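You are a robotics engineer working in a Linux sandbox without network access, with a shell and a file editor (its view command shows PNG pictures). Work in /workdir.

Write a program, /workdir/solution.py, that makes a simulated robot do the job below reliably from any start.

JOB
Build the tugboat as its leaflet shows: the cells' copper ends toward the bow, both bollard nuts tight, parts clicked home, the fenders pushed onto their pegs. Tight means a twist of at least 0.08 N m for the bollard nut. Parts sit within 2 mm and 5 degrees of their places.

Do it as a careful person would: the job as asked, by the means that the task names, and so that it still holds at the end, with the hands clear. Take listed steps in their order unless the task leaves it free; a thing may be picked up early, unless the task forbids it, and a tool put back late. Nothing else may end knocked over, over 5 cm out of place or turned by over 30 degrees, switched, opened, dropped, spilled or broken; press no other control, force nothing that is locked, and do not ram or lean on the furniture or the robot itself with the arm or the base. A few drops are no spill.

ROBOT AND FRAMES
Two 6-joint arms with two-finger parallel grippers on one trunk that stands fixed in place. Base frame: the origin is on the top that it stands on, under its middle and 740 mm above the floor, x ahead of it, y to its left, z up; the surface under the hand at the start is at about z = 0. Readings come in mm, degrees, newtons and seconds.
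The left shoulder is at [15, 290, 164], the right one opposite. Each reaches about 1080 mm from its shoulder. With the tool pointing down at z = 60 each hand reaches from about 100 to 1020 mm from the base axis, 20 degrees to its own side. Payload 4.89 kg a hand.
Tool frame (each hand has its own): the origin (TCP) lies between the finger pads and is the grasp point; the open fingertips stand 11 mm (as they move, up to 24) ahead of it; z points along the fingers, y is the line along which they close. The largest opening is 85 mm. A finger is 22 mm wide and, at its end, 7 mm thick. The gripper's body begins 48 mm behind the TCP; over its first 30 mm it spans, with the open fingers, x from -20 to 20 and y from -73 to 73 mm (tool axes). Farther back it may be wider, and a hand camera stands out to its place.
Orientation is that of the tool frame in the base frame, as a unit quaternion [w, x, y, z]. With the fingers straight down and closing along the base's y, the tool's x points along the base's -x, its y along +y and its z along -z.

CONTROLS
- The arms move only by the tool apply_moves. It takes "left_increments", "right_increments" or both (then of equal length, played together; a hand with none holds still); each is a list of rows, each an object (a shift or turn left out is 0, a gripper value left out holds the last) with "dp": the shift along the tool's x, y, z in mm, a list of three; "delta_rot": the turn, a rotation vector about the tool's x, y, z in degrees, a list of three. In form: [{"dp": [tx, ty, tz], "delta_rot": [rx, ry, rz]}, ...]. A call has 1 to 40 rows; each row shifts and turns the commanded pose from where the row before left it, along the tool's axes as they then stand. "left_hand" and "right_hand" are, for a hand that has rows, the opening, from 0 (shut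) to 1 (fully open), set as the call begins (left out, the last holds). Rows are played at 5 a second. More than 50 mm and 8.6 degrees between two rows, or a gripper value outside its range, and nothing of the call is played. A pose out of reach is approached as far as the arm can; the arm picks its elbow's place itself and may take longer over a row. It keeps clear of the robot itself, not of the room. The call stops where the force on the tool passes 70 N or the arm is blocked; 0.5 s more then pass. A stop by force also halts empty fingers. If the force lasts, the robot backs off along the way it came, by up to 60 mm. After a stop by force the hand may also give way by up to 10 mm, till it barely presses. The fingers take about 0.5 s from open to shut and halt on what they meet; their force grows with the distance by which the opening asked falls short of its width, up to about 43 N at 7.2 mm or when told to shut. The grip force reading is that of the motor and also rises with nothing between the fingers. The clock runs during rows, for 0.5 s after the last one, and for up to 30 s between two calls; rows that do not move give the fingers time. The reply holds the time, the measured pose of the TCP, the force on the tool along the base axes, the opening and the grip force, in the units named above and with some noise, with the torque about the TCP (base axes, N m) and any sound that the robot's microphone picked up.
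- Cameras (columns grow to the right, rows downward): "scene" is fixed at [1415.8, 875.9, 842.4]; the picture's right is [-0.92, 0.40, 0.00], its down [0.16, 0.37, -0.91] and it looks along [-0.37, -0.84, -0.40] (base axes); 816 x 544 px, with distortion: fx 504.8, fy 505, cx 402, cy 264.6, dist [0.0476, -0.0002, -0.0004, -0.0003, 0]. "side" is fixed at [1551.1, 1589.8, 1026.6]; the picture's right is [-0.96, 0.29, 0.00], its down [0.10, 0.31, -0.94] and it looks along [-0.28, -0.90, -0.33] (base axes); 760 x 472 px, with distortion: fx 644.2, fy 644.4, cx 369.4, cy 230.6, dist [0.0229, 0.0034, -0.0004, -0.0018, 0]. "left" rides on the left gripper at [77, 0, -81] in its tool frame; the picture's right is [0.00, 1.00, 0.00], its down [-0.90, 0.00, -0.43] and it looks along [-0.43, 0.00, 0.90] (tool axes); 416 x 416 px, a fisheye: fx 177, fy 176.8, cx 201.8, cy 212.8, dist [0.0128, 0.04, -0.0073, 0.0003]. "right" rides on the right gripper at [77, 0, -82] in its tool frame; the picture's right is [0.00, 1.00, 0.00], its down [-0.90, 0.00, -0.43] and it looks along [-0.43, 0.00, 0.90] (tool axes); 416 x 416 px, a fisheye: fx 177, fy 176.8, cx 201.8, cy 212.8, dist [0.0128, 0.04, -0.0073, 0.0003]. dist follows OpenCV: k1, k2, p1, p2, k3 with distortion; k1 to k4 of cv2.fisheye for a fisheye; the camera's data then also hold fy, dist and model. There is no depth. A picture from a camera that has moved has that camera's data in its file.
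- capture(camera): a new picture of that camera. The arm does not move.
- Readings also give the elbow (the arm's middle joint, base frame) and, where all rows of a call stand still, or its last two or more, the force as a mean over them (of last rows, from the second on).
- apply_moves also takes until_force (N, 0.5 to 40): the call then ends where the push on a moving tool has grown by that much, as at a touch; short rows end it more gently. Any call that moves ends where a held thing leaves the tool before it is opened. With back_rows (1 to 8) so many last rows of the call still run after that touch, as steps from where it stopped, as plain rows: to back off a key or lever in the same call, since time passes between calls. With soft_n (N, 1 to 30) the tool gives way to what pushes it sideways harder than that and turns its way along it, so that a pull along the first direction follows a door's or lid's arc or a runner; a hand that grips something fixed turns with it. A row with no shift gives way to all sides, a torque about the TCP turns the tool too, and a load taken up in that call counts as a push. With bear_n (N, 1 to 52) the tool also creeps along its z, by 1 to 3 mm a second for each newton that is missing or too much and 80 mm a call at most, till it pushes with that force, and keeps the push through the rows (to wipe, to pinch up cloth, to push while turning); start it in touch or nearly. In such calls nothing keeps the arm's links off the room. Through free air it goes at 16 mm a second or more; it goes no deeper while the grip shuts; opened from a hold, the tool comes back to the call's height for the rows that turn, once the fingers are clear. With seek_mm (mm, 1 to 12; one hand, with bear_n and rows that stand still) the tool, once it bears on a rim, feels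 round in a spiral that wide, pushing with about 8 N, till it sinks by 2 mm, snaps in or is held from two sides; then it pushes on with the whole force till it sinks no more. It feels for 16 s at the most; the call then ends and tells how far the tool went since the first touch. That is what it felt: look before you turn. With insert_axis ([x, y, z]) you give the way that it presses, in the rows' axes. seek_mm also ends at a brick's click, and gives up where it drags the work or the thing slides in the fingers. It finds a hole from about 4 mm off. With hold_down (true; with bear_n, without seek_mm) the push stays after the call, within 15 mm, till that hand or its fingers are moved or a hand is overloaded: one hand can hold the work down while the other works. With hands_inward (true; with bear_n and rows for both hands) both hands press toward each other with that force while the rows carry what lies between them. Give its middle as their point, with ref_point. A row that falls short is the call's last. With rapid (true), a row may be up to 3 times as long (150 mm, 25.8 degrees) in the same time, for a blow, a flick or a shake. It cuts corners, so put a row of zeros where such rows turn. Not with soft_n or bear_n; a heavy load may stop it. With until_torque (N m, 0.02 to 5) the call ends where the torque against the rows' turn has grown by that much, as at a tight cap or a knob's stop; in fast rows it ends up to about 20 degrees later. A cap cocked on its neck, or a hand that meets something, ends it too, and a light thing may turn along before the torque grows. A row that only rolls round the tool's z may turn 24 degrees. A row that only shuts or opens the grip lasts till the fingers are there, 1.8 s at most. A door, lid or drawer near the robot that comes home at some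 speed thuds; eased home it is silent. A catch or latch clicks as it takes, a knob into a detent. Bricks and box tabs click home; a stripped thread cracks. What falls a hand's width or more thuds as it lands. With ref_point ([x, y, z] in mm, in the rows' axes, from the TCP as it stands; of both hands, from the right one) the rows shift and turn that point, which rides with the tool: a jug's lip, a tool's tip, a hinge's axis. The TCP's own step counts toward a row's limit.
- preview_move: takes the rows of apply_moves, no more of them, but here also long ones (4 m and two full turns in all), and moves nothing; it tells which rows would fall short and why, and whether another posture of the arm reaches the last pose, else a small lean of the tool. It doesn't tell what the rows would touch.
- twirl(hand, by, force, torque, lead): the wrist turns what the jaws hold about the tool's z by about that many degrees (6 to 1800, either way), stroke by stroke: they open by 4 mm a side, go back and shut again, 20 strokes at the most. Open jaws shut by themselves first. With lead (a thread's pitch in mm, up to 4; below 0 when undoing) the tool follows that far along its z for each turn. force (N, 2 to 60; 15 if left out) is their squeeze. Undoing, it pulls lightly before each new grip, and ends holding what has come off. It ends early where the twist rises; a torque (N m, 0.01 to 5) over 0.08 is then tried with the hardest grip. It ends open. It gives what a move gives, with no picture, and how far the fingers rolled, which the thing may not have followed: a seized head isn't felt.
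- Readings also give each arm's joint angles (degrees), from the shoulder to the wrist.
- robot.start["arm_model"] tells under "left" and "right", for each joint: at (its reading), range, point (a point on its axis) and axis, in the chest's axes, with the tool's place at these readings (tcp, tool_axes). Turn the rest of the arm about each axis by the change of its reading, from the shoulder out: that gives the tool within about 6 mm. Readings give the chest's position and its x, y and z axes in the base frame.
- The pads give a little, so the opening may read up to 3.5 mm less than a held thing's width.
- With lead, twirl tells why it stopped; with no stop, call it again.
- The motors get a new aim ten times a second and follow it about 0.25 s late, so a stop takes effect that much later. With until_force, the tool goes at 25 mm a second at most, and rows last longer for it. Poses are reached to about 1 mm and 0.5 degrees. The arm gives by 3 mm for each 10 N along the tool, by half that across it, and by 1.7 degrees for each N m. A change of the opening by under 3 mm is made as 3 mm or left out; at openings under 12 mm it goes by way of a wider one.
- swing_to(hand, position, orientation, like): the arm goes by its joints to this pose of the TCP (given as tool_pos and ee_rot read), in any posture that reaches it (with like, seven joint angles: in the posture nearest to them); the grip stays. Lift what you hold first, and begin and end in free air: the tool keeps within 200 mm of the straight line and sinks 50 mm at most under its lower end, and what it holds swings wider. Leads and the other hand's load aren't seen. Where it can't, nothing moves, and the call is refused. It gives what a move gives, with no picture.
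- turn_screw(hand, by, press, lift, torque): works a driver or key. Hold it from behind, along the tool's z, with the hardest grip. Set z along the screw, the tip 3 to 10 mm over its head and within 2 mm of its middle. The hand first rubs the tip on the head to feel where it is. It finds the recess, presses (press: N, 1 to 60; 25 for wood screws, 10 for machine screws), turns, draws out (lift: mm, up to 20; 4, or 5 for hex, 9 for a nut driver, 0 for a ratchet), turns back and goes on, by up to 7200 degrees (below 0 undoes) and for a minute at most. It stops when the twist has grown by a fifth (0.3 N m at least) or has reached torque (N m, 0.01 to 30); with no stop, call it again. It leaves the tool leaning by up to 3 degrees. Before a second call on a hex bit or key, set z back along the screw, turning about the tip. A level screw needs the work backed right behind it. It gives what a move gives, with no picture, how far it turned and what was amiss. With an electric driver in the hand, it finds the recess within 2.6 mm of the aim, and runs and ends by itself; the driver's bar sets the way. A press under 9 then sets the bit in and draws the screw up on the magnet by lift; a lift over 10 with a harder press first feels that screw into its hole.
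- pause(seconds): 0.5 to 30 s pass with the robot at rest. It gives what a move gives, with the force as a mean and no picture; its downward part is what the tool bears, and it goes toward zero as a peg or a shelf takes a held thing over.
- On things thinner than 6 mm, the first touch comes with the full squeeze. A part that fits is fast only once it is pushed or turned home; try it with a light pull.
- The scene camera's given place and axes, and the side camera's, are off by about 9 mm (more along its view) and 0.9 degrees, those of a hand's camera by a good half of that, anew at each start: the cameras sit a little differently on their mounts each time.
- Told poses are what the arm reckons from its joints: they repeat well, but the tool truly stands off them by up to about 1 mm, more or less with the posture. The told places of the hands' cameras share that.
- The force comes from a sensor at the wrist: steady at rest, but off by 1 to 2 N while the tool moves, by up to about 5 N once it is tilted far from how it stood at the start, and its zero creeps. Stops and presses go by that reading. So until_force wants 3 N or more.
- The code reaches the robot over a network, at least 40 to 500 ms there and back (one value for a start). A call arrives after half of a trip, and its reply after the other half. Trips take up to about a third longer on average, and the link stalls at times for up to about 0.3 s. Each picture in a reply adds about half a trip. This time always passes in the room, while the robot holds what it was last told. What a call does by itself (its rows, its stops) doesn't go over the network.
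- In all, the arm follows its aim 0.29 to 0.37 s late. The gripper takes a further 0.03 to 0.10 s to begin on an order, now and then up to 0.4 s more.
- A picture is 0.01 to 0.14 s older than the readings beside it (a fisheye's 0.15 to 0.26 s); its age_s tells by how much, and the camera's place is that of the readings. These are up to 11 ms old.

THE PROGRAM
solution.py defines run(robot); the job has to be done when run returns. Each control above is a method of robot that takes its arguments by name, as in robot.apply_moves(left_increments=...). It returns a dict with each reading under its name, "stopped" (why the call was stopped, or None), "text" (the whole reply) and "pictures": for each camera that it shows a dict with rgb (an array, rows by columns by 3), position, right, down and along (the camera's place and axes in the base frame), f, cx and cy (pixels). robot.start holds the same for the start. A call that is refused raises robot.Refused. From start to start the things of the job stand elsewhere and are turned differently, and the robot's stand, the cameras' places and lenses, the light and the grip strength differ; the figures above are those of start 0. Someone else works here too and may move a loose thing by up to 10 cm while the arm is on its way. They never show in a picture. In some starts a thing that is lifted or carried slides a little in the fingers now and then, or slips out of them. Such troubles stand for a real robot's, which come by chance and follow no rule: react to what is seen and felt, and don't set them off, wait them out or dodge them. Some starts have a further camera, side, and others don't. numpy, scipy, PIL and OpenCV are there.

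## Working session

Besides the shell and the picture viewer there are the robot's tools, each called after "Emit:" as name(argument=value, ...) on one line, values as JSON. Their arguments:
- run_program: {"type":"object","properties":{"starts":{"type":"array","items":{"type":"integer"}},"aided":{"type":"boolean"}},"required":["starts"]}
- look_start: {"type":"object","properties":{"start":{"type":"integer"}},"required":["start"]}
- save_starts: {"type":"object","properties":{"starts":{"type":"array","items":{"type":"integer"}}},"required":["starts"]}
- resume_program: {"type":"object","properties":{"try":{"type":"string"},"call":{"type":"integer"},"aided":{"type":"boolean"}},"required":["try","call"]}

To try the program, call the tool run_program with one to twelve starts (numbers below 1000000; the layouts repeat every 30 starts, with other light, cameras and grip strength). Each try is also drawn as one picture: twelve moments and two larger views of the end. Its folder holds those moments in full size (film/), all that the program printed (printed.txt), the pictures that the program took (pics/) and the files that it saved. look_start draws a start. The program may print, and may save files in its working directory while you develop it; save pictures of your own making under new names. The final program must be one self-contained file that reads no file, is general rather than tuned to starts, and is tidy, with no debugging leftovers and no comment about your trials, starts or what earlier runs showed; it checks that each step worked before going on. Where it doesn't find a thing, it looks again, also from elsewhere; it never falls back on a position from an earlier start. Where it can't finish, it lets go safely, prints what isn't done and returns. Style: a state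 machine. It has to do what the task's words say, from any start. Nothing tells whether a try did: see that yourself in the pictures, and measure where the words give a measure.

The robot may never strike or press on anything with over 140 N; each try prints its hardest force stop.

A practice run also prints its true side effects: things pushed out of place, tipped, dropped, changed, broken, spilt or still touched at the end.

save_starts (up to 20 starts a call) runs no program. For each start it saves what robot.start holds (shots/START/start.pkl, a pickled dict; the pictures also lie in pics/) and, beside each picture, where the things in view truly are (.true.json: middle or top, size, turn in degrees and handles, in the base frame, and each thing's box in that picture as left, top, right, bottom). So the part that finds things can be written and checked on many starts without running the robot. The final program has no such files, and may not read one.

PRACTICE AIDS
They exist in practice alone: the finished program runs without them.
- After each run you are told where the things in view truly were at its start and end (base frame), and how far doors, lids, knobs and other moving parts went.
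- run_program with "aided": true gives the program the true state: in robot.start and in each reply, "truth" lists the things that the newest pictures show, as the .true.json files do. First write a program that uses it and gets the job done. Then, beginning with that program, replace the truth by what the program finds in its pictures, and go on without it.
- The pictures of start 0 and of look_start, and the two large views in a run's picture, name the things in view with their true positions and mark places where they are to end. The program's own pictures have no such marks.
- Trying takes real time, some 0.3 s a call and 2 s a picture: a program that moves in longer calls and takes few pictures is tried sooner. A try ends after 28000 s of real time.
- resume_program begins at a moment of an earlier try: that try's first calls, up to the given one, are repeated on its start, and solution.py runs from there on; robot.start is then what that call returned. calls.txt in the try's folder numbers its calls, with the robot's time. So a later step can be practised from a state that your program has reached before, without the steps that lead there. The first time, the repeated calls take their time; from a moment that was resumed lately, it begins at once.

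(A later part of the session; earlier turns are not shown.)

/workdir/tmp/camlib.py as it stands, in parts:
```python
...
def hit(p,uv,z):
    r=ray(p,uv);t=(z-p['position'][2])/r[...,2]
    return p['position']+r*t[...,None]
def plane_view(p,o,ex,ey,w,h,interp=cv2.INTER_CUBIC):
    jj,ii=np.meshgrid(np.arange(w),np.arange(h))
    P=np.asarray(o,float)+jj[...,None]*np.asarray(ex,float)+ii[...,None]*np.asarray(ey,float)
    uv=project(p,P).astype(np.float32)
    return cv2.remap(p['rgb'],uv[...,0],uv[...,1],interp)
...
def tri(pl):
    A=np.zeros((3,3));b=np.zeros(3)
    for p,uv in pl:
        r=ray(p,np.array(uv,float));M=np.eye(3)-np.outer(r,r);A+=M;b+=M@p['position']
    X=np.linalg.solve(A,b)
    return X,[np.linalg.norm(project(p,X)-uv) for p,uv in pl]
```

View /workdir/tmp/ov0.png

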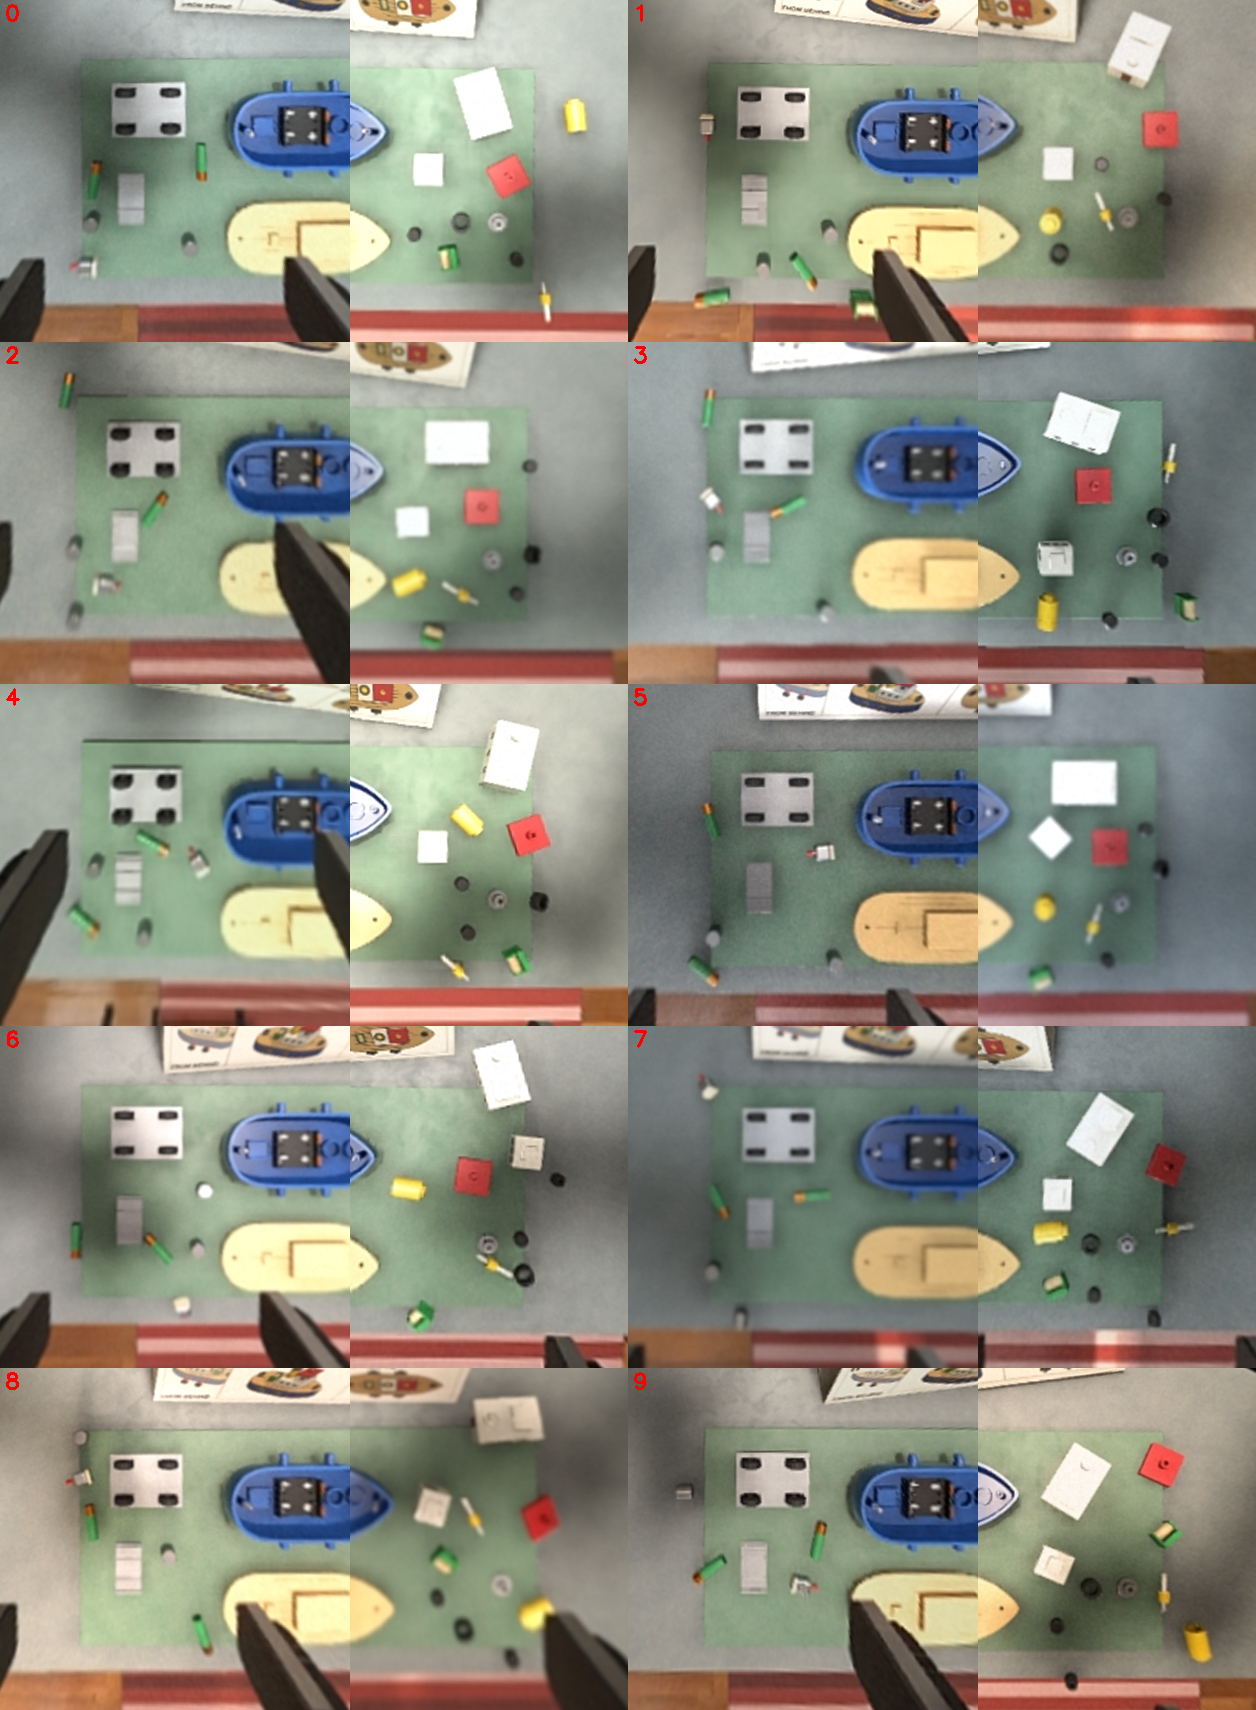

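```bash
cd /workdir; cat > tmp/a.py <<'E'
import sys; sys.path.insert(0,'tmp')
from camlib import *
import pickle
d=pickle.load(open('shots/0/start.pkl','rb'));P=d['pictures']
print(hit(P['scene'],np.array([[561.3,306.8],[658,377]]),0))
print(hit(P['right'],np.array([[219,89.],[380,129]]),0))
print(tri([(P['scene'],np.array([725.5,284.5])),(P['side'],np.array([669,275.]))]))
for s in range(30):
    d=pickle.load(open(f'shots/{s}/start.pkl','rb'))
    print(s,d['pictures']['scene']['position'],d['pictures']['side']['position'])
E
python3 tmp/a.py
```

```text
[[ 291.55794548 -321.02614597    0.        ]
 [ 316.63264103  100.23187355    0.        ]]
[[ 289.52047006 -294.23970226    0.        ]
 [ 307.84375247  139.16508519    0.        ]]
(array([110.44741913,  79.71928407, 231.02241886]), [np.float64(0.5379682947183241), np.float64(0.4456925764768662)])
0 [1415.8  875.9  842.4] [1551.1 1589.8 1026.6]
1 [1822.9  647.5  986.1] [2137.6 1341.4 1055.2]
2 [1665.   789.7  728.5] [2741.6  906.  1214.7]
3 [1690.5  936.2 1581.5] [1420.3  884.  1033.3]
4 [1803.6 1120.6  731.4] [1874.6 1321.2 1424.7]
5 [1217.   881.2 1052.1] [1888.8  663.2 1119.9]
6 [1167.1 1250.   844.2] [2193.  1391.2  928.6]
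7 [1916.7 1486.9 1389.3] [1696.4  872.5  995.9]
8 [1362.3  515.5 1525.1] [1177.7  904.7  633. ]
9 [953.5 917.1 770.2] [1792.3 1069.7 1089.9]
10 [2020.  1009.7 1148.9] [2690.5  491.7 1149.5]
11 [1610.7 1131.1  947.6] [2420.2  788.2  770.6]
12 [1522.9  915.2  874.9] [2616.2 1170.4 1141.3]
13 [1879.4 1068.1 1223.7] [2200.5 1853.4 1525.3]
14 [1395.2  980.8  647.8] [1525.8 1710.5  758.4]
15 [1949.8  755.4 1571.5] [1737.7  784.8  825.1]
16 [1284.   705.7 1412.9] [915.8 923.  971.8]
17 [1995.7  786.8 1596.6] [1304.5 1281.4  989.5]
18 [1309.8 1194.4  885.2] [2144.2  930.7  885.8]
19 [1825.6  781.6 1579.2] [2314.2 1261.7 1100.7]
20 [1228.2 1231.  1091.2] [2046.6 1009.9 1092. ]
21 [1137.3 1204.   893.3] [2151.  1355.8  986.7]
22 [1576.6  788.2  857.9] [1743.6 1395.5 1342.2]
23 [1298.5  919.   806.9] [2176.1  983.8  874.1]
24 [ 986.8  936.9 1083.4] [1696.8  862.5 1004.9]
25 [1654.9 1136.2  895.6] [2438.8  746.3  896.3]
26 [1267.7  822.1 1046. ] [1346.5 1521.7 1314.2]
27 [2072.7 1426.5 1057.4] [1074.5 1647.7 1056.9]
28 [1778.2  712.6  934.2] [2582.6  489.5 1168.9]
29 [1342.1  884.5  869.2] [2410.1 1254.4 1065.3]
```

View /workdir/tmp/ov10.png

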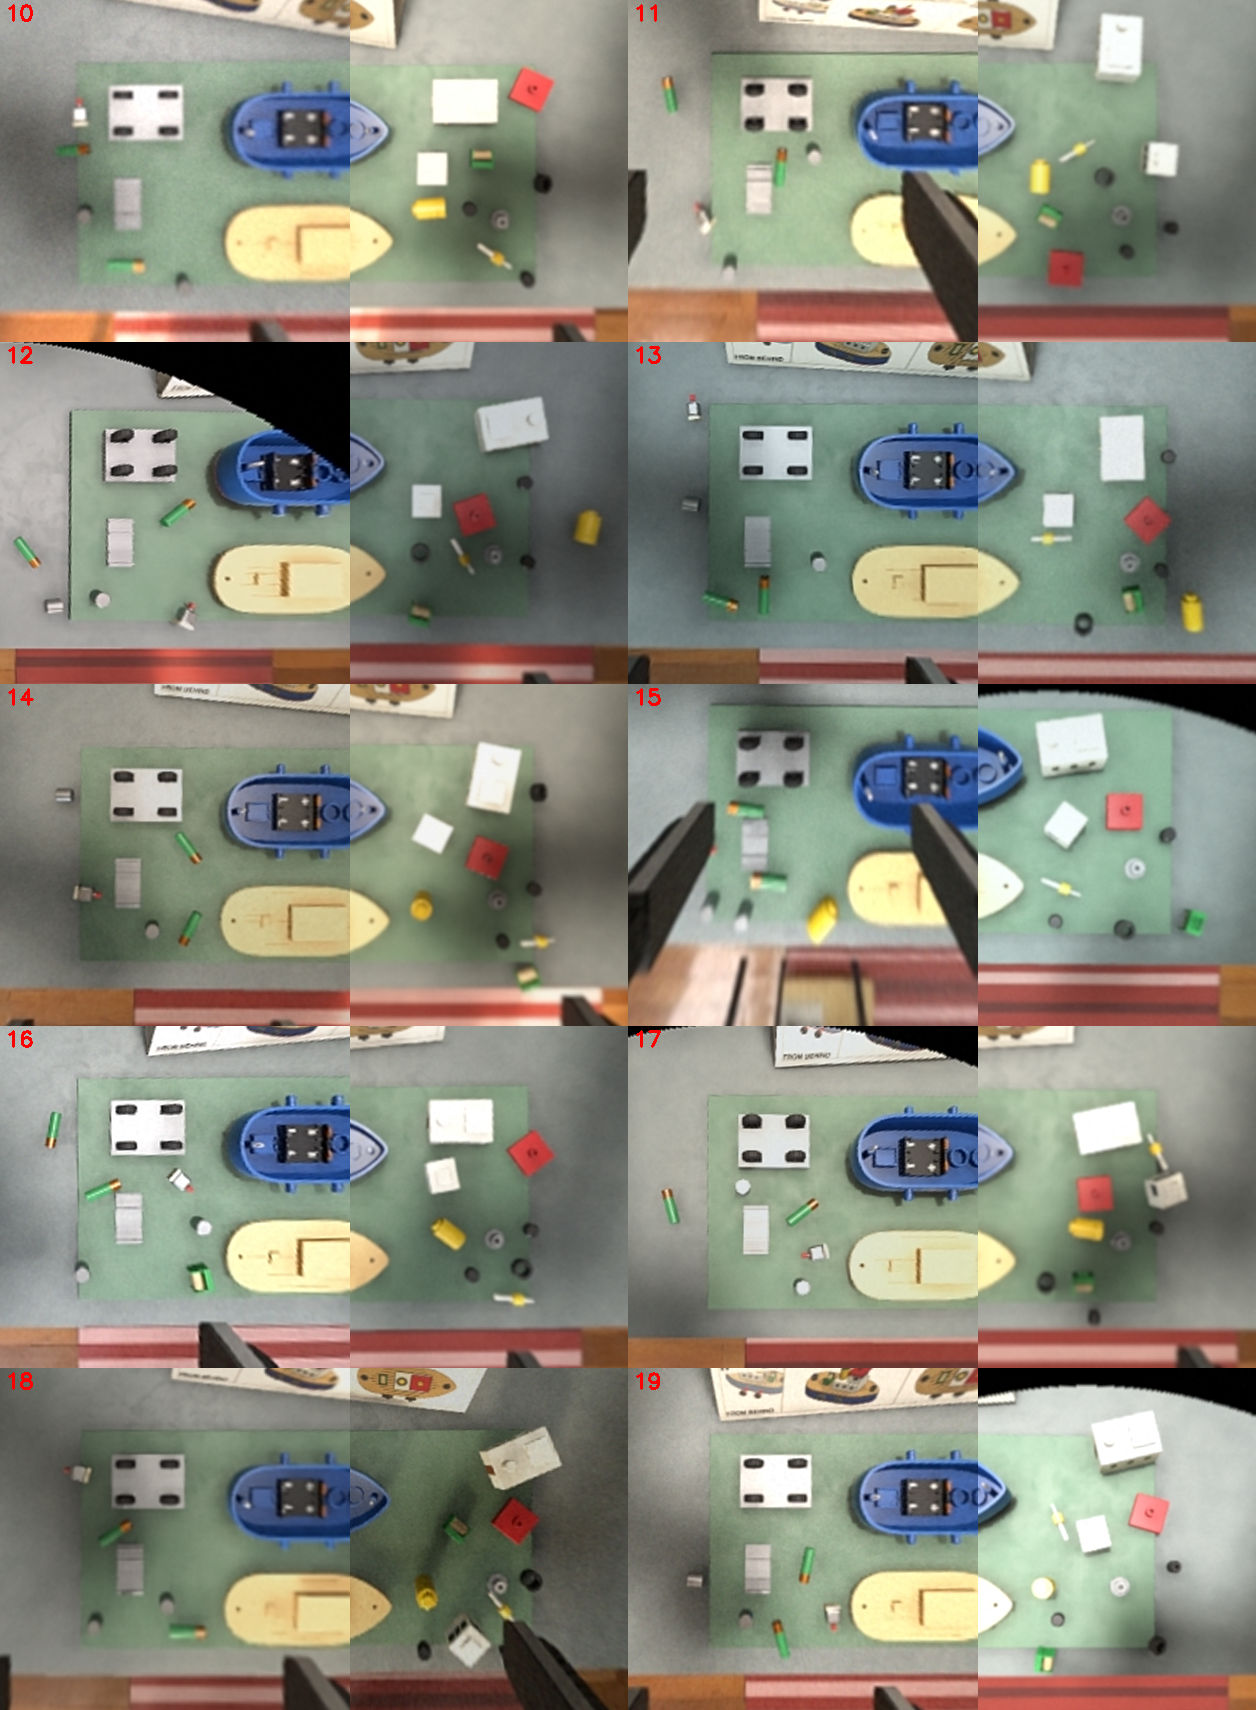

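View /workdir/tmp/ov20.png

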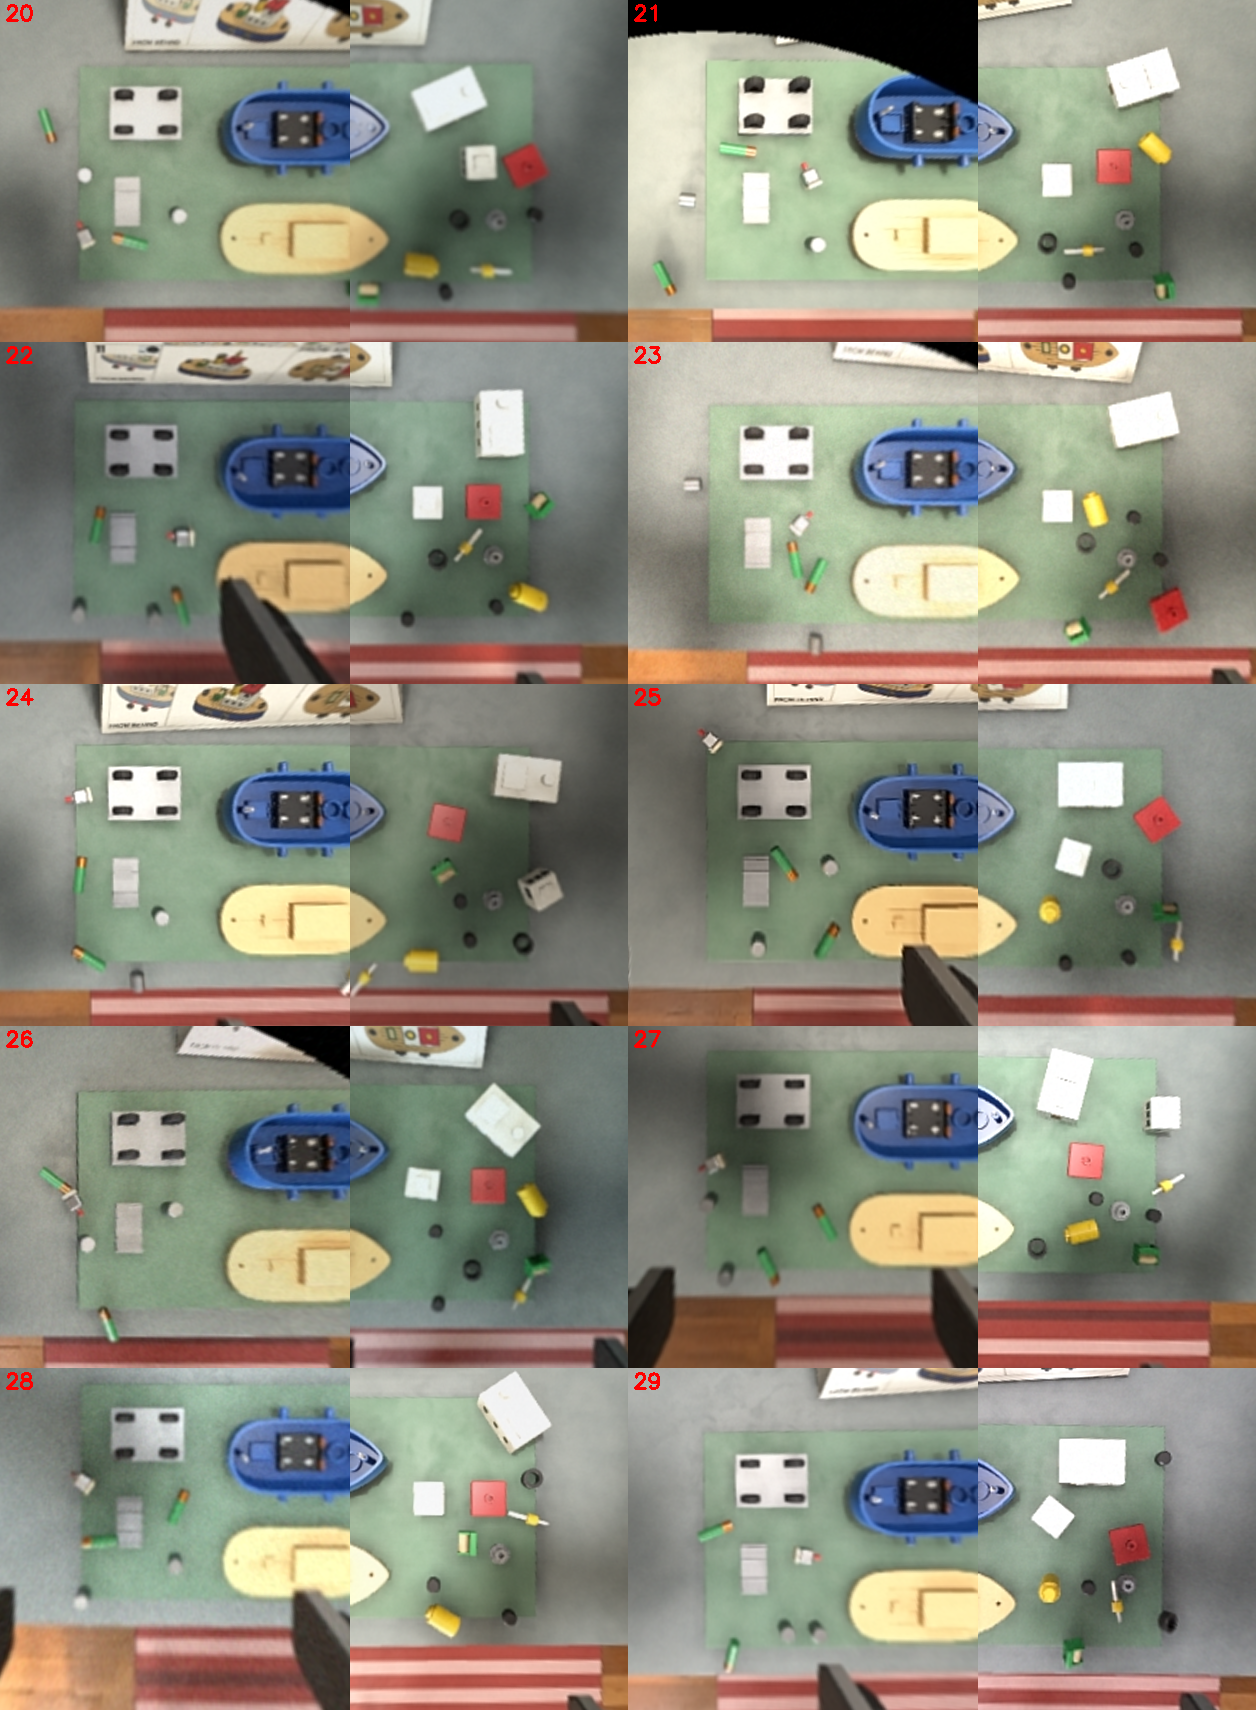

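```bash
cd /workdir; mkdir -p dev; cat > dev/xlib.py <<'E'
import numpy as np, time, pickle, json
from scipy.spatial.transform import Rotation as Rot
def q2R(q): return Rot.from_quat([q[1],q[2],q[3],q[0]]).as_matrix()
def R2q(R):
    q=Rot.from_matrix(R).as_quat(); return [float(q[3]),float(q[0]),float(q[1]),float(q[2])]
def rot(axis,deg):
    a=np.array({'x':[1,0,0],'y':[0,1,0],'z':[0,0,1]}[axis] if isinstance(axis,str) else axis,float)
    return Rot.from_rotvec(a/np.linalg.norm(a)*np.radians(deg)).as_matrix()
DOWN=np.diag([-1.,1,-1])
def down(yaw=0): return rot('z',yaw)@DOWN
CAM_P=np.array([77,0,-81.5]); CAM_R=np.array([[0,1,0],[-0.9016,0,-0.4326],[-0.4326,0,0.9016]]).T
class X:
    def __init__(s,robot):
        s.r=robot; s.last=robot.start; s.n=0
    def pose(s,h): return np.array(s.last[h+'_tool_pos']),q2R(s.last[h+'_ee_rot'])
    def rows(s,p0,R0,p1,R1,step=40,ang=8,nmin=1):
        rv=Rot.from_matrix(R0.T@R1).as_rotvec()
        n=max(nmin,int(np.ceil(np.linalg.norm(p1-p0)/step)),int(np.ceil(np.degrees(np.linalg.norm(rv))/ang)))
        out=[];R=R0
        for i in range(n):
            out.append({'dp':[float(v) for v in R.T@(p1-p0)/n],'delta_rot':[float(v) for v in np.degrees(rv)/n]})
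            R=R@Rot.from_rotvec(rv/n).as_matrix()
        return out
    def call(s,h,rows,grip=None,**kw):
        kw[h+'_increments']=rows
        if grip is not None: kw[h+'_hand']=float(np.clip(grip/85.,0,1))
        s.last=s.r.apply_moves(**kw); return s.last
    def move(s,h,p,R=None,step=40,ang=8,grip=None,still=0,say=None,**kw):
        p0,R0=s.pose(h)
        if R is None: R=R0
        rows=s.rows(p0,R0,np.array(p,float),R,step,ang)+[{}]*still
        for i in range(0,len(rows),40):
            r=s.call(h,rows[i:i+40],grip,**kw)
            if r['stopped']: break
        p1,R1=s.pose(h)
        if say or r['stopped']: s.say(h,say or 'move',' err',np.round(p1-p,1),round(np.degrees(np.linalg.norm(Rot.from_matrix(R.T@R1).as_rotvec())),2))
        return r
    def say(s,h,*a):
        r=s.last
        print(*a,'| t',r.get('clock'),'p',r[h+'_tool_pos'],'F',r[h+'_contact_force'],'T',r[h+'_wrist_torque'],'w',r[h+'_grip_width'],'g',r[h+'_grasp_force'],'stop',r['stopped'],{k:v for k,v in r.items() if not k.startswith(('left','right','chest')) and k not in('clock','text','pictures','stopped','truth','arm_model')})
    def grip(s,h,w,n=3):
        return s.call(h,[{}]*n,w)
    def snap(s,cam,name=None):
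        r=s.r.capture(camera=cam); p=r['pictures'][cam]
        if name:
            q=dict(p); 
            if cam in('left','right'): q['tool']=s.pose(cam); q['width']=s.last[cam+'_grip_width']
            q['truth']=r.get('truth')
            pickle.dump(q,open(name+'.pkl','wb'))
        return p
    def cam_pose(s,pos,along,right):
        along=np.array(along,float);along/=np.linalg.norm(along)
        right=np.array(right,float);right-=along*(right@along);right/=np.linalg.norm(right)
        Rc=np.stack([right,np.cross(along,right),along],1)
        R=Rot.from_matrix(Rc@CAM_R.T).as_matrix()
        return np.array(pos,float)-R@CAM_P,R
E
cat > dev/e1.py <<'E'
def run(robot):
    x=X(robot)
    t=time.time()
    r=x.move('left',[480,380,330],down(0),say='park'); print(r.keys(), list(r['pictures']), time.time()-t); print(r['text'])
    t=time.time(); r=robot.capture(camera='right'); print(r.keys(),time.time()-t); print(r['text'])
    h='right'
    x.move(h,[480,-200,300],down(0),say='a')
    for yaw in(160,-160):
        p0,R0=x.pose(h)
        print(robot.preview_move(right_increments=x.rows(p0,R0,p0,down(yaw)))['text'])
    bl=np.array([291,-308,0.]);ey=np.array([0.05,1,0]);ey/=np.linalg.norm(ey)
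    up=np.array([-0.656,0.033,0.755]);n=np.cross(ey,up)
    print(n)
    x.move(h,[480,-200,300],down(-80),say='a')
    x.move(h,[480,-200,300],down(-150),say='a')
    k=0
    for v,us in((240,(60,160,260,360)),(150,(360,260,160,60)),(70,(60,160,260,360))):
        for u in us:
            c=bl+ey*u+up*v
            right=rot(n,25)@(-ey)
            p,R=x.cam_pose(c+n*160,-n,right)
            x.move(h,p,R,say='v',still=1); x.snap(h,f'leaf{k}');k+=1
E
cat dev/xlib.py dev/e1.py > solution.py
```

```text
(no output)
```

Emit:
run_program(starts=[0])

```text
start 0: the program ran to its end; ended at 32 s after 31 calls; force stops 0; side effects: none; picture: runs/003_start0/film.png
truly, at the start (base frame, mm): ballast slug middle [587.0, -413.0, 20.0], turned -73.0 degrees; ballast slug middle [619.0, -281.0, 20.0], turned 131.0 degrees; tugboat deck middle [610.0, -110.0, 26.0], turned 90.0 degrees; tire fender middle [459.0, -366.0, 27.0], turned 90.0 degrees; tire fender middle [459.0, -306.0, 27.0], turned 90.0 degrees; tire fender middle [411.0, -366.0, 27.0], turned 90.0 degrees; tire fender middle [411.0, -306.0, 27.0], turned 90.0 degrees; boat motor middle [650.0, -426.0, 17.0], turned 90.0 degrees; green cell middle [508.0, -263.0, 16.0], turned 1.0 degrees; green cell middle [531.0, -410.0, 16.0], turned 170.0 degrees; bollard nut middle [601.0, 41.0, 18.0], turned 68.0 degrees; bollard nut middle [635.0, 184.0, 18.0], turned -92.0 degrees; tugboat cabin middle [419.0, 134.0, 29.0], turned -162.0 degrees; tow winch middle [633.0, 89.0, 19.0], turned -78.0 degrees; wheelhouse middle [508.0, 62.0, 26.0], turned 90.0 degrees; smokestack middle [432.0, 266.0, 13.0], turned -83.0 degrees
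truly, at the end (base frame, mm): ballast slug middle [587.0, -413.0, 20.0], turned -73.0 degrees; ballast slug middle [619.0, -281.0, 20.0], turned 131.0 degrees; tugboat deck middle [610.0, -110.0, 26.0], turned 90.0 degrees; tire fender middle [459.0, -366.0, 27.0], turned 90.0 degrees; tire fender middle [459.0, -306.0, 27.0], turned 90.0 degrees; tire fender middle [411.0, -366.0, 27.0], turned 90.0 degrees; tire fender middle [411.0, -306.0, 27.0], turned 90.0 degrees; boat motor middle [650.0, -426.0, 17.0], turned 90.0 degrees; green cell middle [508.0, -263.0, 16.0], turned 1.0 degrees; green cell middle [531.0, -410.0, 16.0], turned 170.0 degrees; bollard nut middle [601.0, 41.0, 18.0], turned 68.0 degrees; bollard nut middle [635.0, 184.0, 18.0], turned -92.0 degrees; tugboat cabin middle [419.0, 134.0, 29.0], turned -162.0 degrees; tow winch middle [633.0, 89.0, 19.0], turned -78.0 degrees; wheelhouse middle [508.0, 62.0, 26.0], turned 90.0 degrees; smokestack middle [432.0, 266.0, 13.0], turned -83.0 degrees
 -0.1]
right_wrist_torque: [-0.01, -0.04, 0.0]
right_grip_width: 85.3
right_grasp_force: 0.1
right_joint angles: [-6.1, -14.1, 0.0, 112.7, 98.6, 90.0, -6.1]
right_elbow: [-41.9, -401.9, 576.1]
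left joints allow a turn about the tool's z of: [160.0, -180.0]
chest position: [-0.0, -0.1, 163.9]
chest axes: [[1.0, 0.0001, 0.0], [-0.0001, 1.0, 0.0], [0.0, 0.0, 1.0]]
dict_keys(['stopped', 'text', 'taken', 'pictures']) 0.8273749351501465
taken
a  err [ 0.1  0.2 -0.1] 0.16 | t 4.2 p [480.1, -199.8, 299.9] F [-0.7, -0.5, -0.3] T [0.08, -0.1, 0.0] w 85.3 g 0.1 stop None {}
every row is in reach
every row is in reach
[ 0.75405802 -0.0377029   0.65682948]
a  err [ 0.   0.2 -0.4] 0.51 | t 7.7 p [480.0, -199.8, 299.6] F [0.0, -0.4, -0.4] T [0.06, 0.0, 0.0] w 85.3 g 0.0 stop None {}
a  err [ 0.4  0.1 -0.1] 0.46 | t 10.4 p [480.4, -199.9, 299.9] F [-0.3, -0.2, -0.7] T [0.04, -0.03, 0.01] w 85.3 g 0.1 stop None {}
v  err [ 0.2 -0.3 -0.8] 0.19 | t 13.2 p [155.9, -255.9, 238.8] F [3.6, 1.1, -1.4] T [0.05, 0.4, 0.09] w 85.3 g 0.2 stop None {}
v  err [ -0.6 -13.6   0. ] 0.63 | t 15.0 p [160.1, -169.3, 239.6] F [1.3, 0.5, -1.7] T [0.02, 0.24, 0.1] w 85.3 g 0.1 stop None {}
v  err [  -4.8 -112.     0.3] 0.8 | t 16.5 p [160.9, -167.8, 239.9] F [1.0, 0.6, -2.2] T [0.03, 0.25, 0.1] w 85.3 g 0.1 stop None {}
v  err [-9.900e+00 -2.095e+02  1.000e-01] 1.18 | t 17.8 p [160.8, -165.4, 239.7] F [1.4, 0.2, -1.9] T [0.08, 0.29, 0.07] w 85.3 g 0.0 stop None {}
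v  err [ -66.9 -204.4   66.9] 1.18 | t 19.2 p [162.8, -163.3, 238.5] F [1.1, 0.6, -1.8] T [0.02, 0.23, 0.11] w 85.3 g 0.0 stop None {}
v  err [ -59.7 -102.2   65.1] 1.68 | t 20.6 p [165.0, -161.0, 236.7] F [1.2, 0.1, -1.5] T [0.06, 0.22, 0.1] w 85.3 g 0.0 stop None {}
v  err [ 0.1 -0.2 -0.5] 0.4 | t 22.6 p [219.9, -158.9, 171.1] F [0.3, 0.3, -1.5] T [0.02, 0.1, 0.09] w 85.3 g 0.0 stop None {}
v  err [-0.9 -0.1  0.2] 0.5 | t 24.6 p [213.9, -258.6, 171.8] F [1.0, 1.3, -2.2] T [-0.09, 0.25, 0.15] w 85.3 g 0.1 stop None {}
v  err [-0.2 -0.2 -0.1] 0.31 | t 26.6 p [267.0, -261.4, 111.1] F [1.1, 0.8, -2.2] T [0.0, 0.26, 0.13] w 85.3 g 0.0 stop None {}
v  err [ 0.4 -0.1 -0.3] 0.37 | t 28.6 p [272.6, -161.4, 110.9] F [1.1, -0.2, -1.7] T [0.11, 0.22, 0.05] w 85.3 g 0.0 stop None {}
v  err [ -2.7 -76.1  -0.5] 0.58 | t 30.0 p [274.5, -137.5, 110.7] F [1.6, 0.1, -2.2] T [0.08, 0.32, 0.1] w 85.3 g 0.1 stop None {}
v  err [  -7.2 -172.9   -0.6] 0.58 | t 31.4 p [275.0, -134.5, 110.6] F [1.3, -0.2, -2.0] T [0.12, 0.27, 0.07] w 85.3 g 0.0 stop None {}
```

```bash
cd /workdir; ls runs/003_start0 runs/003_start0/*/; head -c 2500 runs/003_start0/printed.txt; head -c 600 runs/003_start0/calls.txt; cat > tmp/a.py <<'E'
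import sys; sys.path.insert(0,'tmp')
from camlib import *
import pickle
bl=np.array([291,-308,0.]);ey=np.array([0.05,1,0]);ey/=np.linalg.norm(ey)
up=np.array([-0.656,0.033,0.755]);n=np.cross(ey,up)
ims=[]
for k in (0,1,6,7,8,9):
    p=pickle.load(open(f'runs/003_start0/leaf{k}.pkl','rb'))
    ims.append(plane_view(p,bl-20*ey+330*up,ey*0.6,-up*0.6,750,580))
Image.fromarray(np.vstack([np.hstack(ims[i:i+2]) for i in (0,2,4)])).save('tmp/a.png')
E
python3 tmp/a.py
```

```text
runs/003_start0:
calls.txt
film
film.png
leaf0.pkl
leaf1.pkl
leaf10.pkl
leaf11.pkl
leaf2.pkl
leaf3.pkl
leaf4.pkl
leaf5.pkl
leaf6.pkl
leaf7.pkl
leaf8.pkl
leaf9.pkl
pics
printed.txt
solution.py

runs/003_start0/film/:
00_0s.png
01_8s.png
02_8s.png
03_13s.png
04_13s.png
05_19s.png
06_19s.png
07_25s.png
08_25s.png
09_30s.png
10_30s.png
11_32s.png

runs/003_start0/pics/:
000_left.json
000_left.png
000_right.json
000_right.png
000_scene.json
000_scene.png
000_side.json
000_side.png
002_right.json
002_right.png
011_right.json
011_right.png
013_right.json
013_right.png
015_right.json
015_right.png
017_right.json
017_right.png
020_right.json
020_right.png
022_right.json
022_right.png
024_right.json
024_right.png
027_right.json
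027_right.png
029_right.json
029_right.png
031_right.json
031_right.png
034_right.json
034_right.png
036_right.json
036_right.png
park  err [-0.7  0.4 -0.3] 0.34 | t 2.2 p [479.3, 380.4, 329.7] F [0.4, 0.0, -0.6] T [0.02, 0.05, 0.01] w 85.3 g 0.1 stop None {}
dict_keys(['stopped', 'text', 'clock', 'left_tool_pos', 'left_ee_rot', 'left_contact_force', 'left_wrist_torque', 'left_grip_width', 'left_grasp_force', 'left_joint angles', 'left_elbow', 'right_tool_pos', 'right_ee_rot', 'right_contact_force', 'right_wrist_torque', 'right_grip_width', 'right_grasp_force', 'right_joint angles', 'right_elbow', "left joints allow a turn about the tool's z of", 'chest position', 'chest axes', 'pictures']) [] 1.3924696445465088
clock: 2.2
left_tool_pos: [479.3, 380.4, 329.7]
left_ee_rot: [0.002, -0.001, 1.0, -0.002]
left_contact_force: [0.4, 0.0, -0.6]
left_wrist_torque: [0.02, 0.05, 0.01]
left_grip_width: 85.3
left_grasp_force: 0.1
left_joint angles: [-13.3, -12.7, 0.0, 103.7, 91.2, 89.7, -13.3]
left_elbow: [-28.9, 391.9, 578.9]
right_tool_pos: [455.8, -327.2, 275.5]
right_ee_rot: [0.0, 0.0, 1.0, 0.0]
right_contact_force: [-0.3, 0.0, -0.1]
right_wrist_torque: [-0.01, -0.04, 0.0]
right_grip_width: 85.3
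right_grasp_force: 0.1
right_joint angles: [-6.1, -14.1, 0.0, 112.7, 98.6, 90.0, -6.1]
right_elbow: [-41.9, -401.9, 576.1]
left joints allow a turn about the tool's z of: [160.0, -180.0]
chest position: [-0.0, -0.1, 163.9]
chest axes: [[1.0, 0.0001, 0.0], [-0.0001, 1.0, 0.0], [0.0, 0.0, 1.0]]
dict_keys(['stopped', 'text', 'taken', 'pictures']) 0.8273749351501465
taken
a  err [ 0.1  0.2 -0.1] 0.16 | t 4.2 p [480.1, -199.8, 299.9] F [-0.7, -0.5, -0.3] T [0.08, -0.1, 0.0] w 85.3 g 0.1 stop None {}
every row is in reach
every row is in reach
[ 0.75405802 -0.0377029   0.65682948]
a  err [ 0.   0.2 -0.4] 0.51 | t 7.7 p [480.0, -199.8, 299.6] F [0.0, -0.4, -0.4] T [0.06, 0.0, 0.0] w 85.3 g 0.0 stop None {}
a  err [ 0.4  0.1 -0.1] 0.46 | t 10.4 p [480.4, -199.9, 299.9] F [-0.3, -0.2, -0.7] T [0.04, -0.03, 0.01] w 85.3 g 0.1 stop None {}
v  err [ 0.2 -0.3 -0.8] 0.19 | t 13.2 p [155.9, -255.9, 238.8] F [3.6, 1.1, -1.4] T [0.05, 0.4, 0.09] w 85.3 g 0.2 stop None {}
v  err [ -0.6 -13.6   0. ] 0.63 | t 15.0 p [160.1, -169.3, 239.6] F [1.3, 0.5, -1.7] T [0.02, 0.24, 0.1] w 85.3 g 0.1 stop None {}
v  err [  -4.8 -112.     0.3] 0.8 | t 16.5 p [160.9, -167.8, 239.9] F [1.0, 0.6, -2.2] T [0.03, 0.25, 0.1] w 85.3 g 0.1 stop None {}
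v  err [-9.900e+00 -2.095e+02  1.000e-01] 1.18 | t 17.8 p [160.8, -165.4, 239.7] F [1.4, 0.2, -1.9] T [0.08, 0.29, 0.07] w 85.3 g 0.0 stop None {}
v  err [ -66.9 -204.4   66.9] 1.18 | t 19.2 1 2.2 s apply_moves
2 2.5 s capture
3 4.2 s apply_moves
4 4.5 s preview_move
5 4.7 s preview_move
6 7.7 s apply_moves
7 10.4 s apply_moves
8 13.2 s apply_moves
9 13.5 s capture
10 15.0 s apply_moves
11 15.2 s capture
12 16.5 s apply_moves
13 16.7 s capture
14 17.8 s apply_moves
15 18.1 s capture
16 19.2 s apply_moves
17 19.4 s capture
18 20.6 s apply_moves
19 20.8 s capture
20 22.6 s apply_moves
21 22.9 s capture
22 24.6 s apply_moves
23 24.9 s capture
24 26.6 s apply_moves
25 26.9 s capture
26 28.6 s apply_moves
27 28.9 s capture
28 30.0 s apply_moves
29 30.3 s capture
30 31.4 s apply_moves
3
```

View /workdir/tmp/a.png

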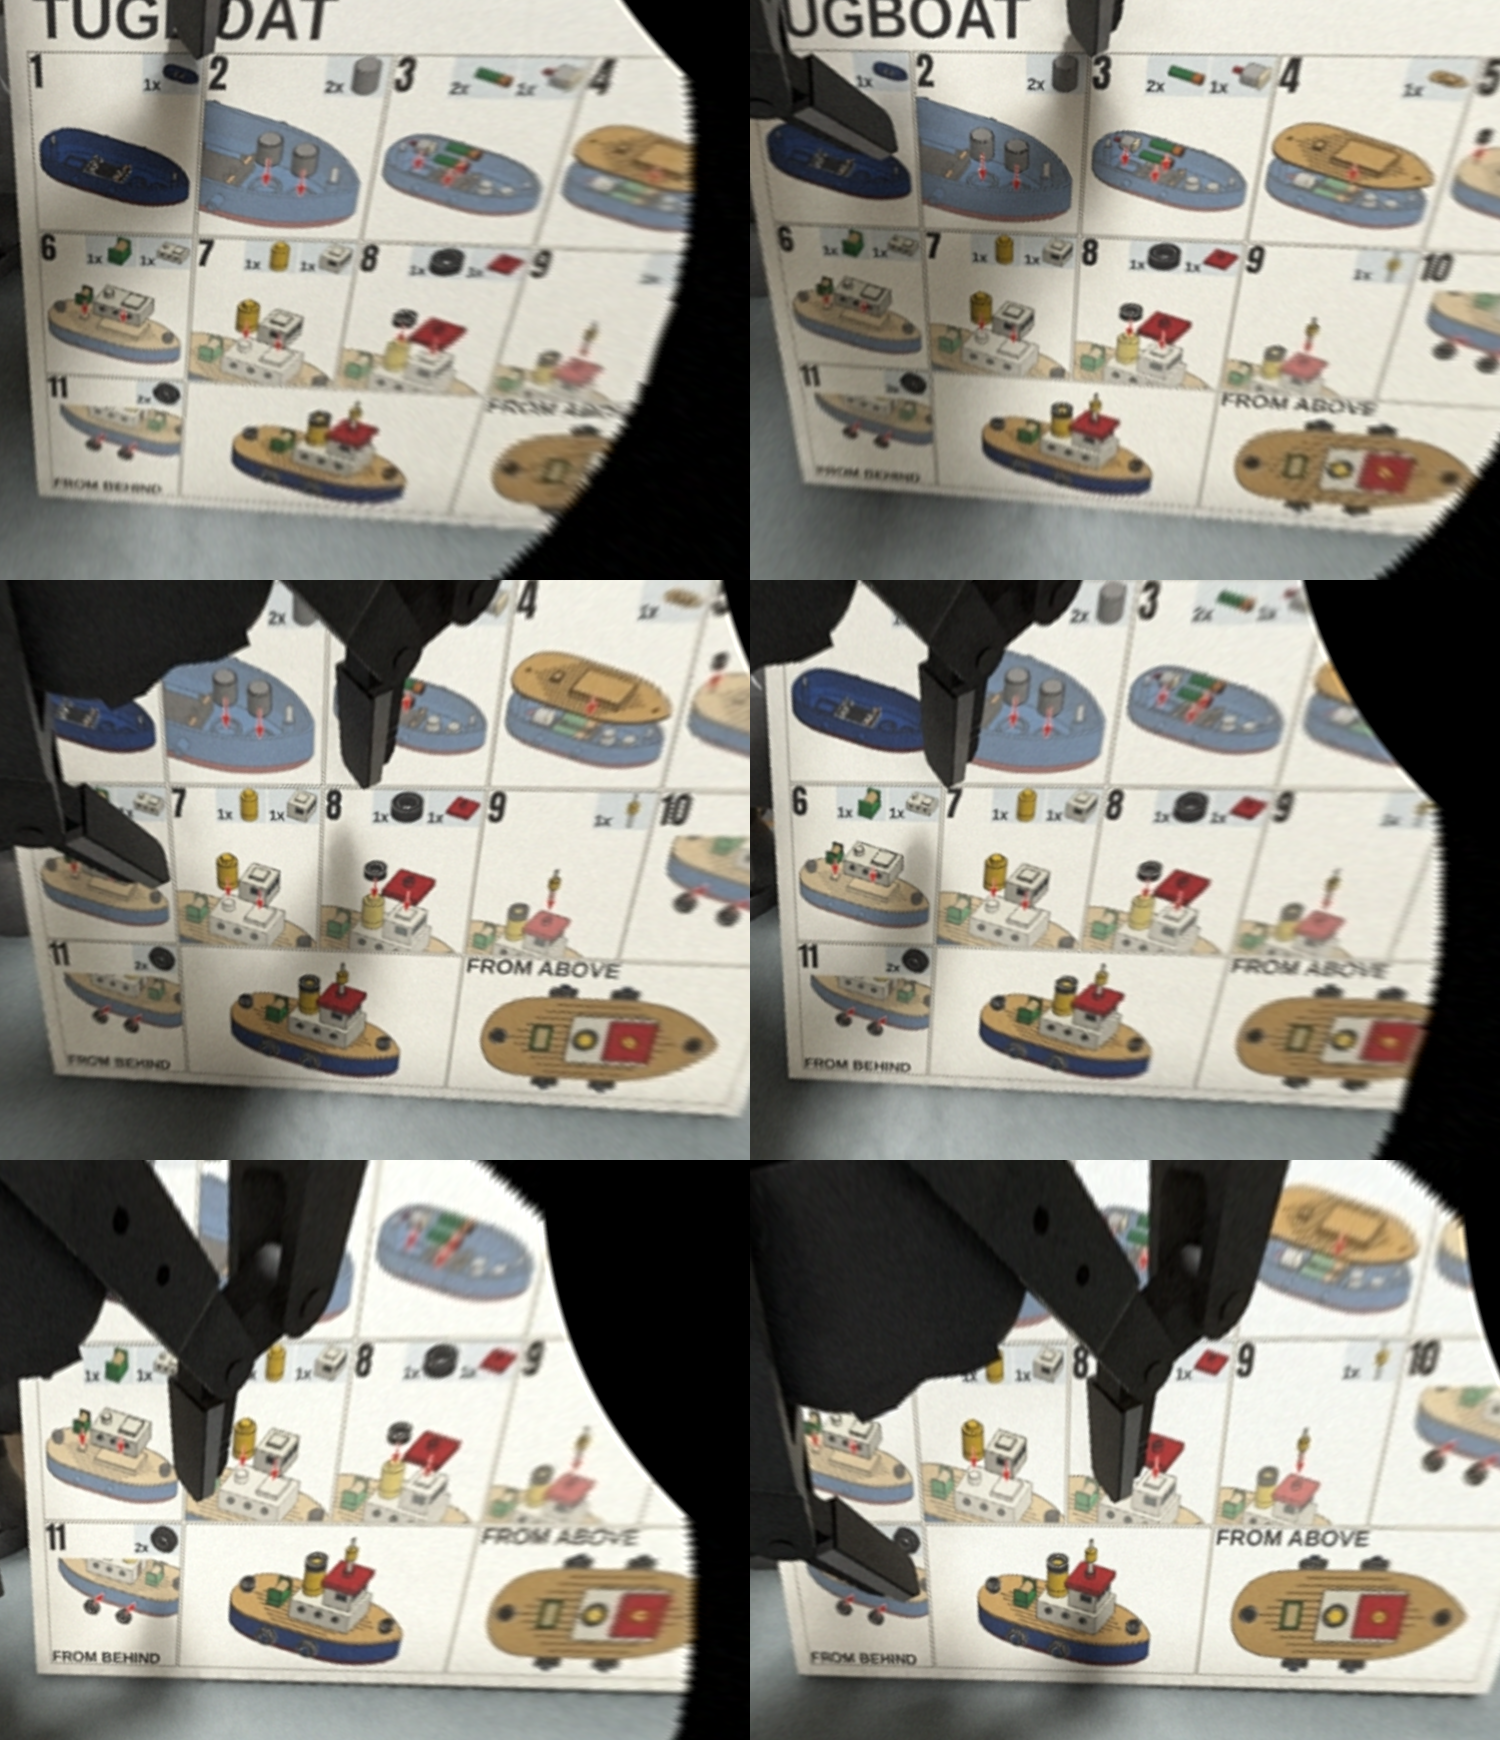

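```bash
cd /workdir; cat > tmp/a.py <<'E'
import sys; sys.path.insert(0,'tmp')
from camlib import *
import pickle
bl=np.array([291,-308,0.]);ey=np.array([0.05,1,0]);ey/=np.linalg.norm(ey)
up=np.array([-0.656,0.033,0.755]);n=np.cross(ey,up)
def v(k,u0,v0,w=125,h=115,r=0.25):
    p=pickle.load(open(f'runs/003_start0/leaf{k}.pkl','rb'))
    return plane_view(p,bl+(u0*0.6-20)*ey+(330-v0*0.6)*up,ey*r,-up*r,int(w/r),int(h/r),cv2.INTER_LANCZOS4)
ims=[v(1,320,50),v(7,20,200),v(6,150,200),v(6,310,200),v(9,230,340),v(6,500,350),v(8,230,340),v(8,30,180),v(6,490,20)]
Image.fromarray(np.vstack([np.hstack(ims[i:i+3]) for i in (0,3,6)])).save('tmp/a.png')
E
python3 tmp/a.py
```

```text
(no output)
```

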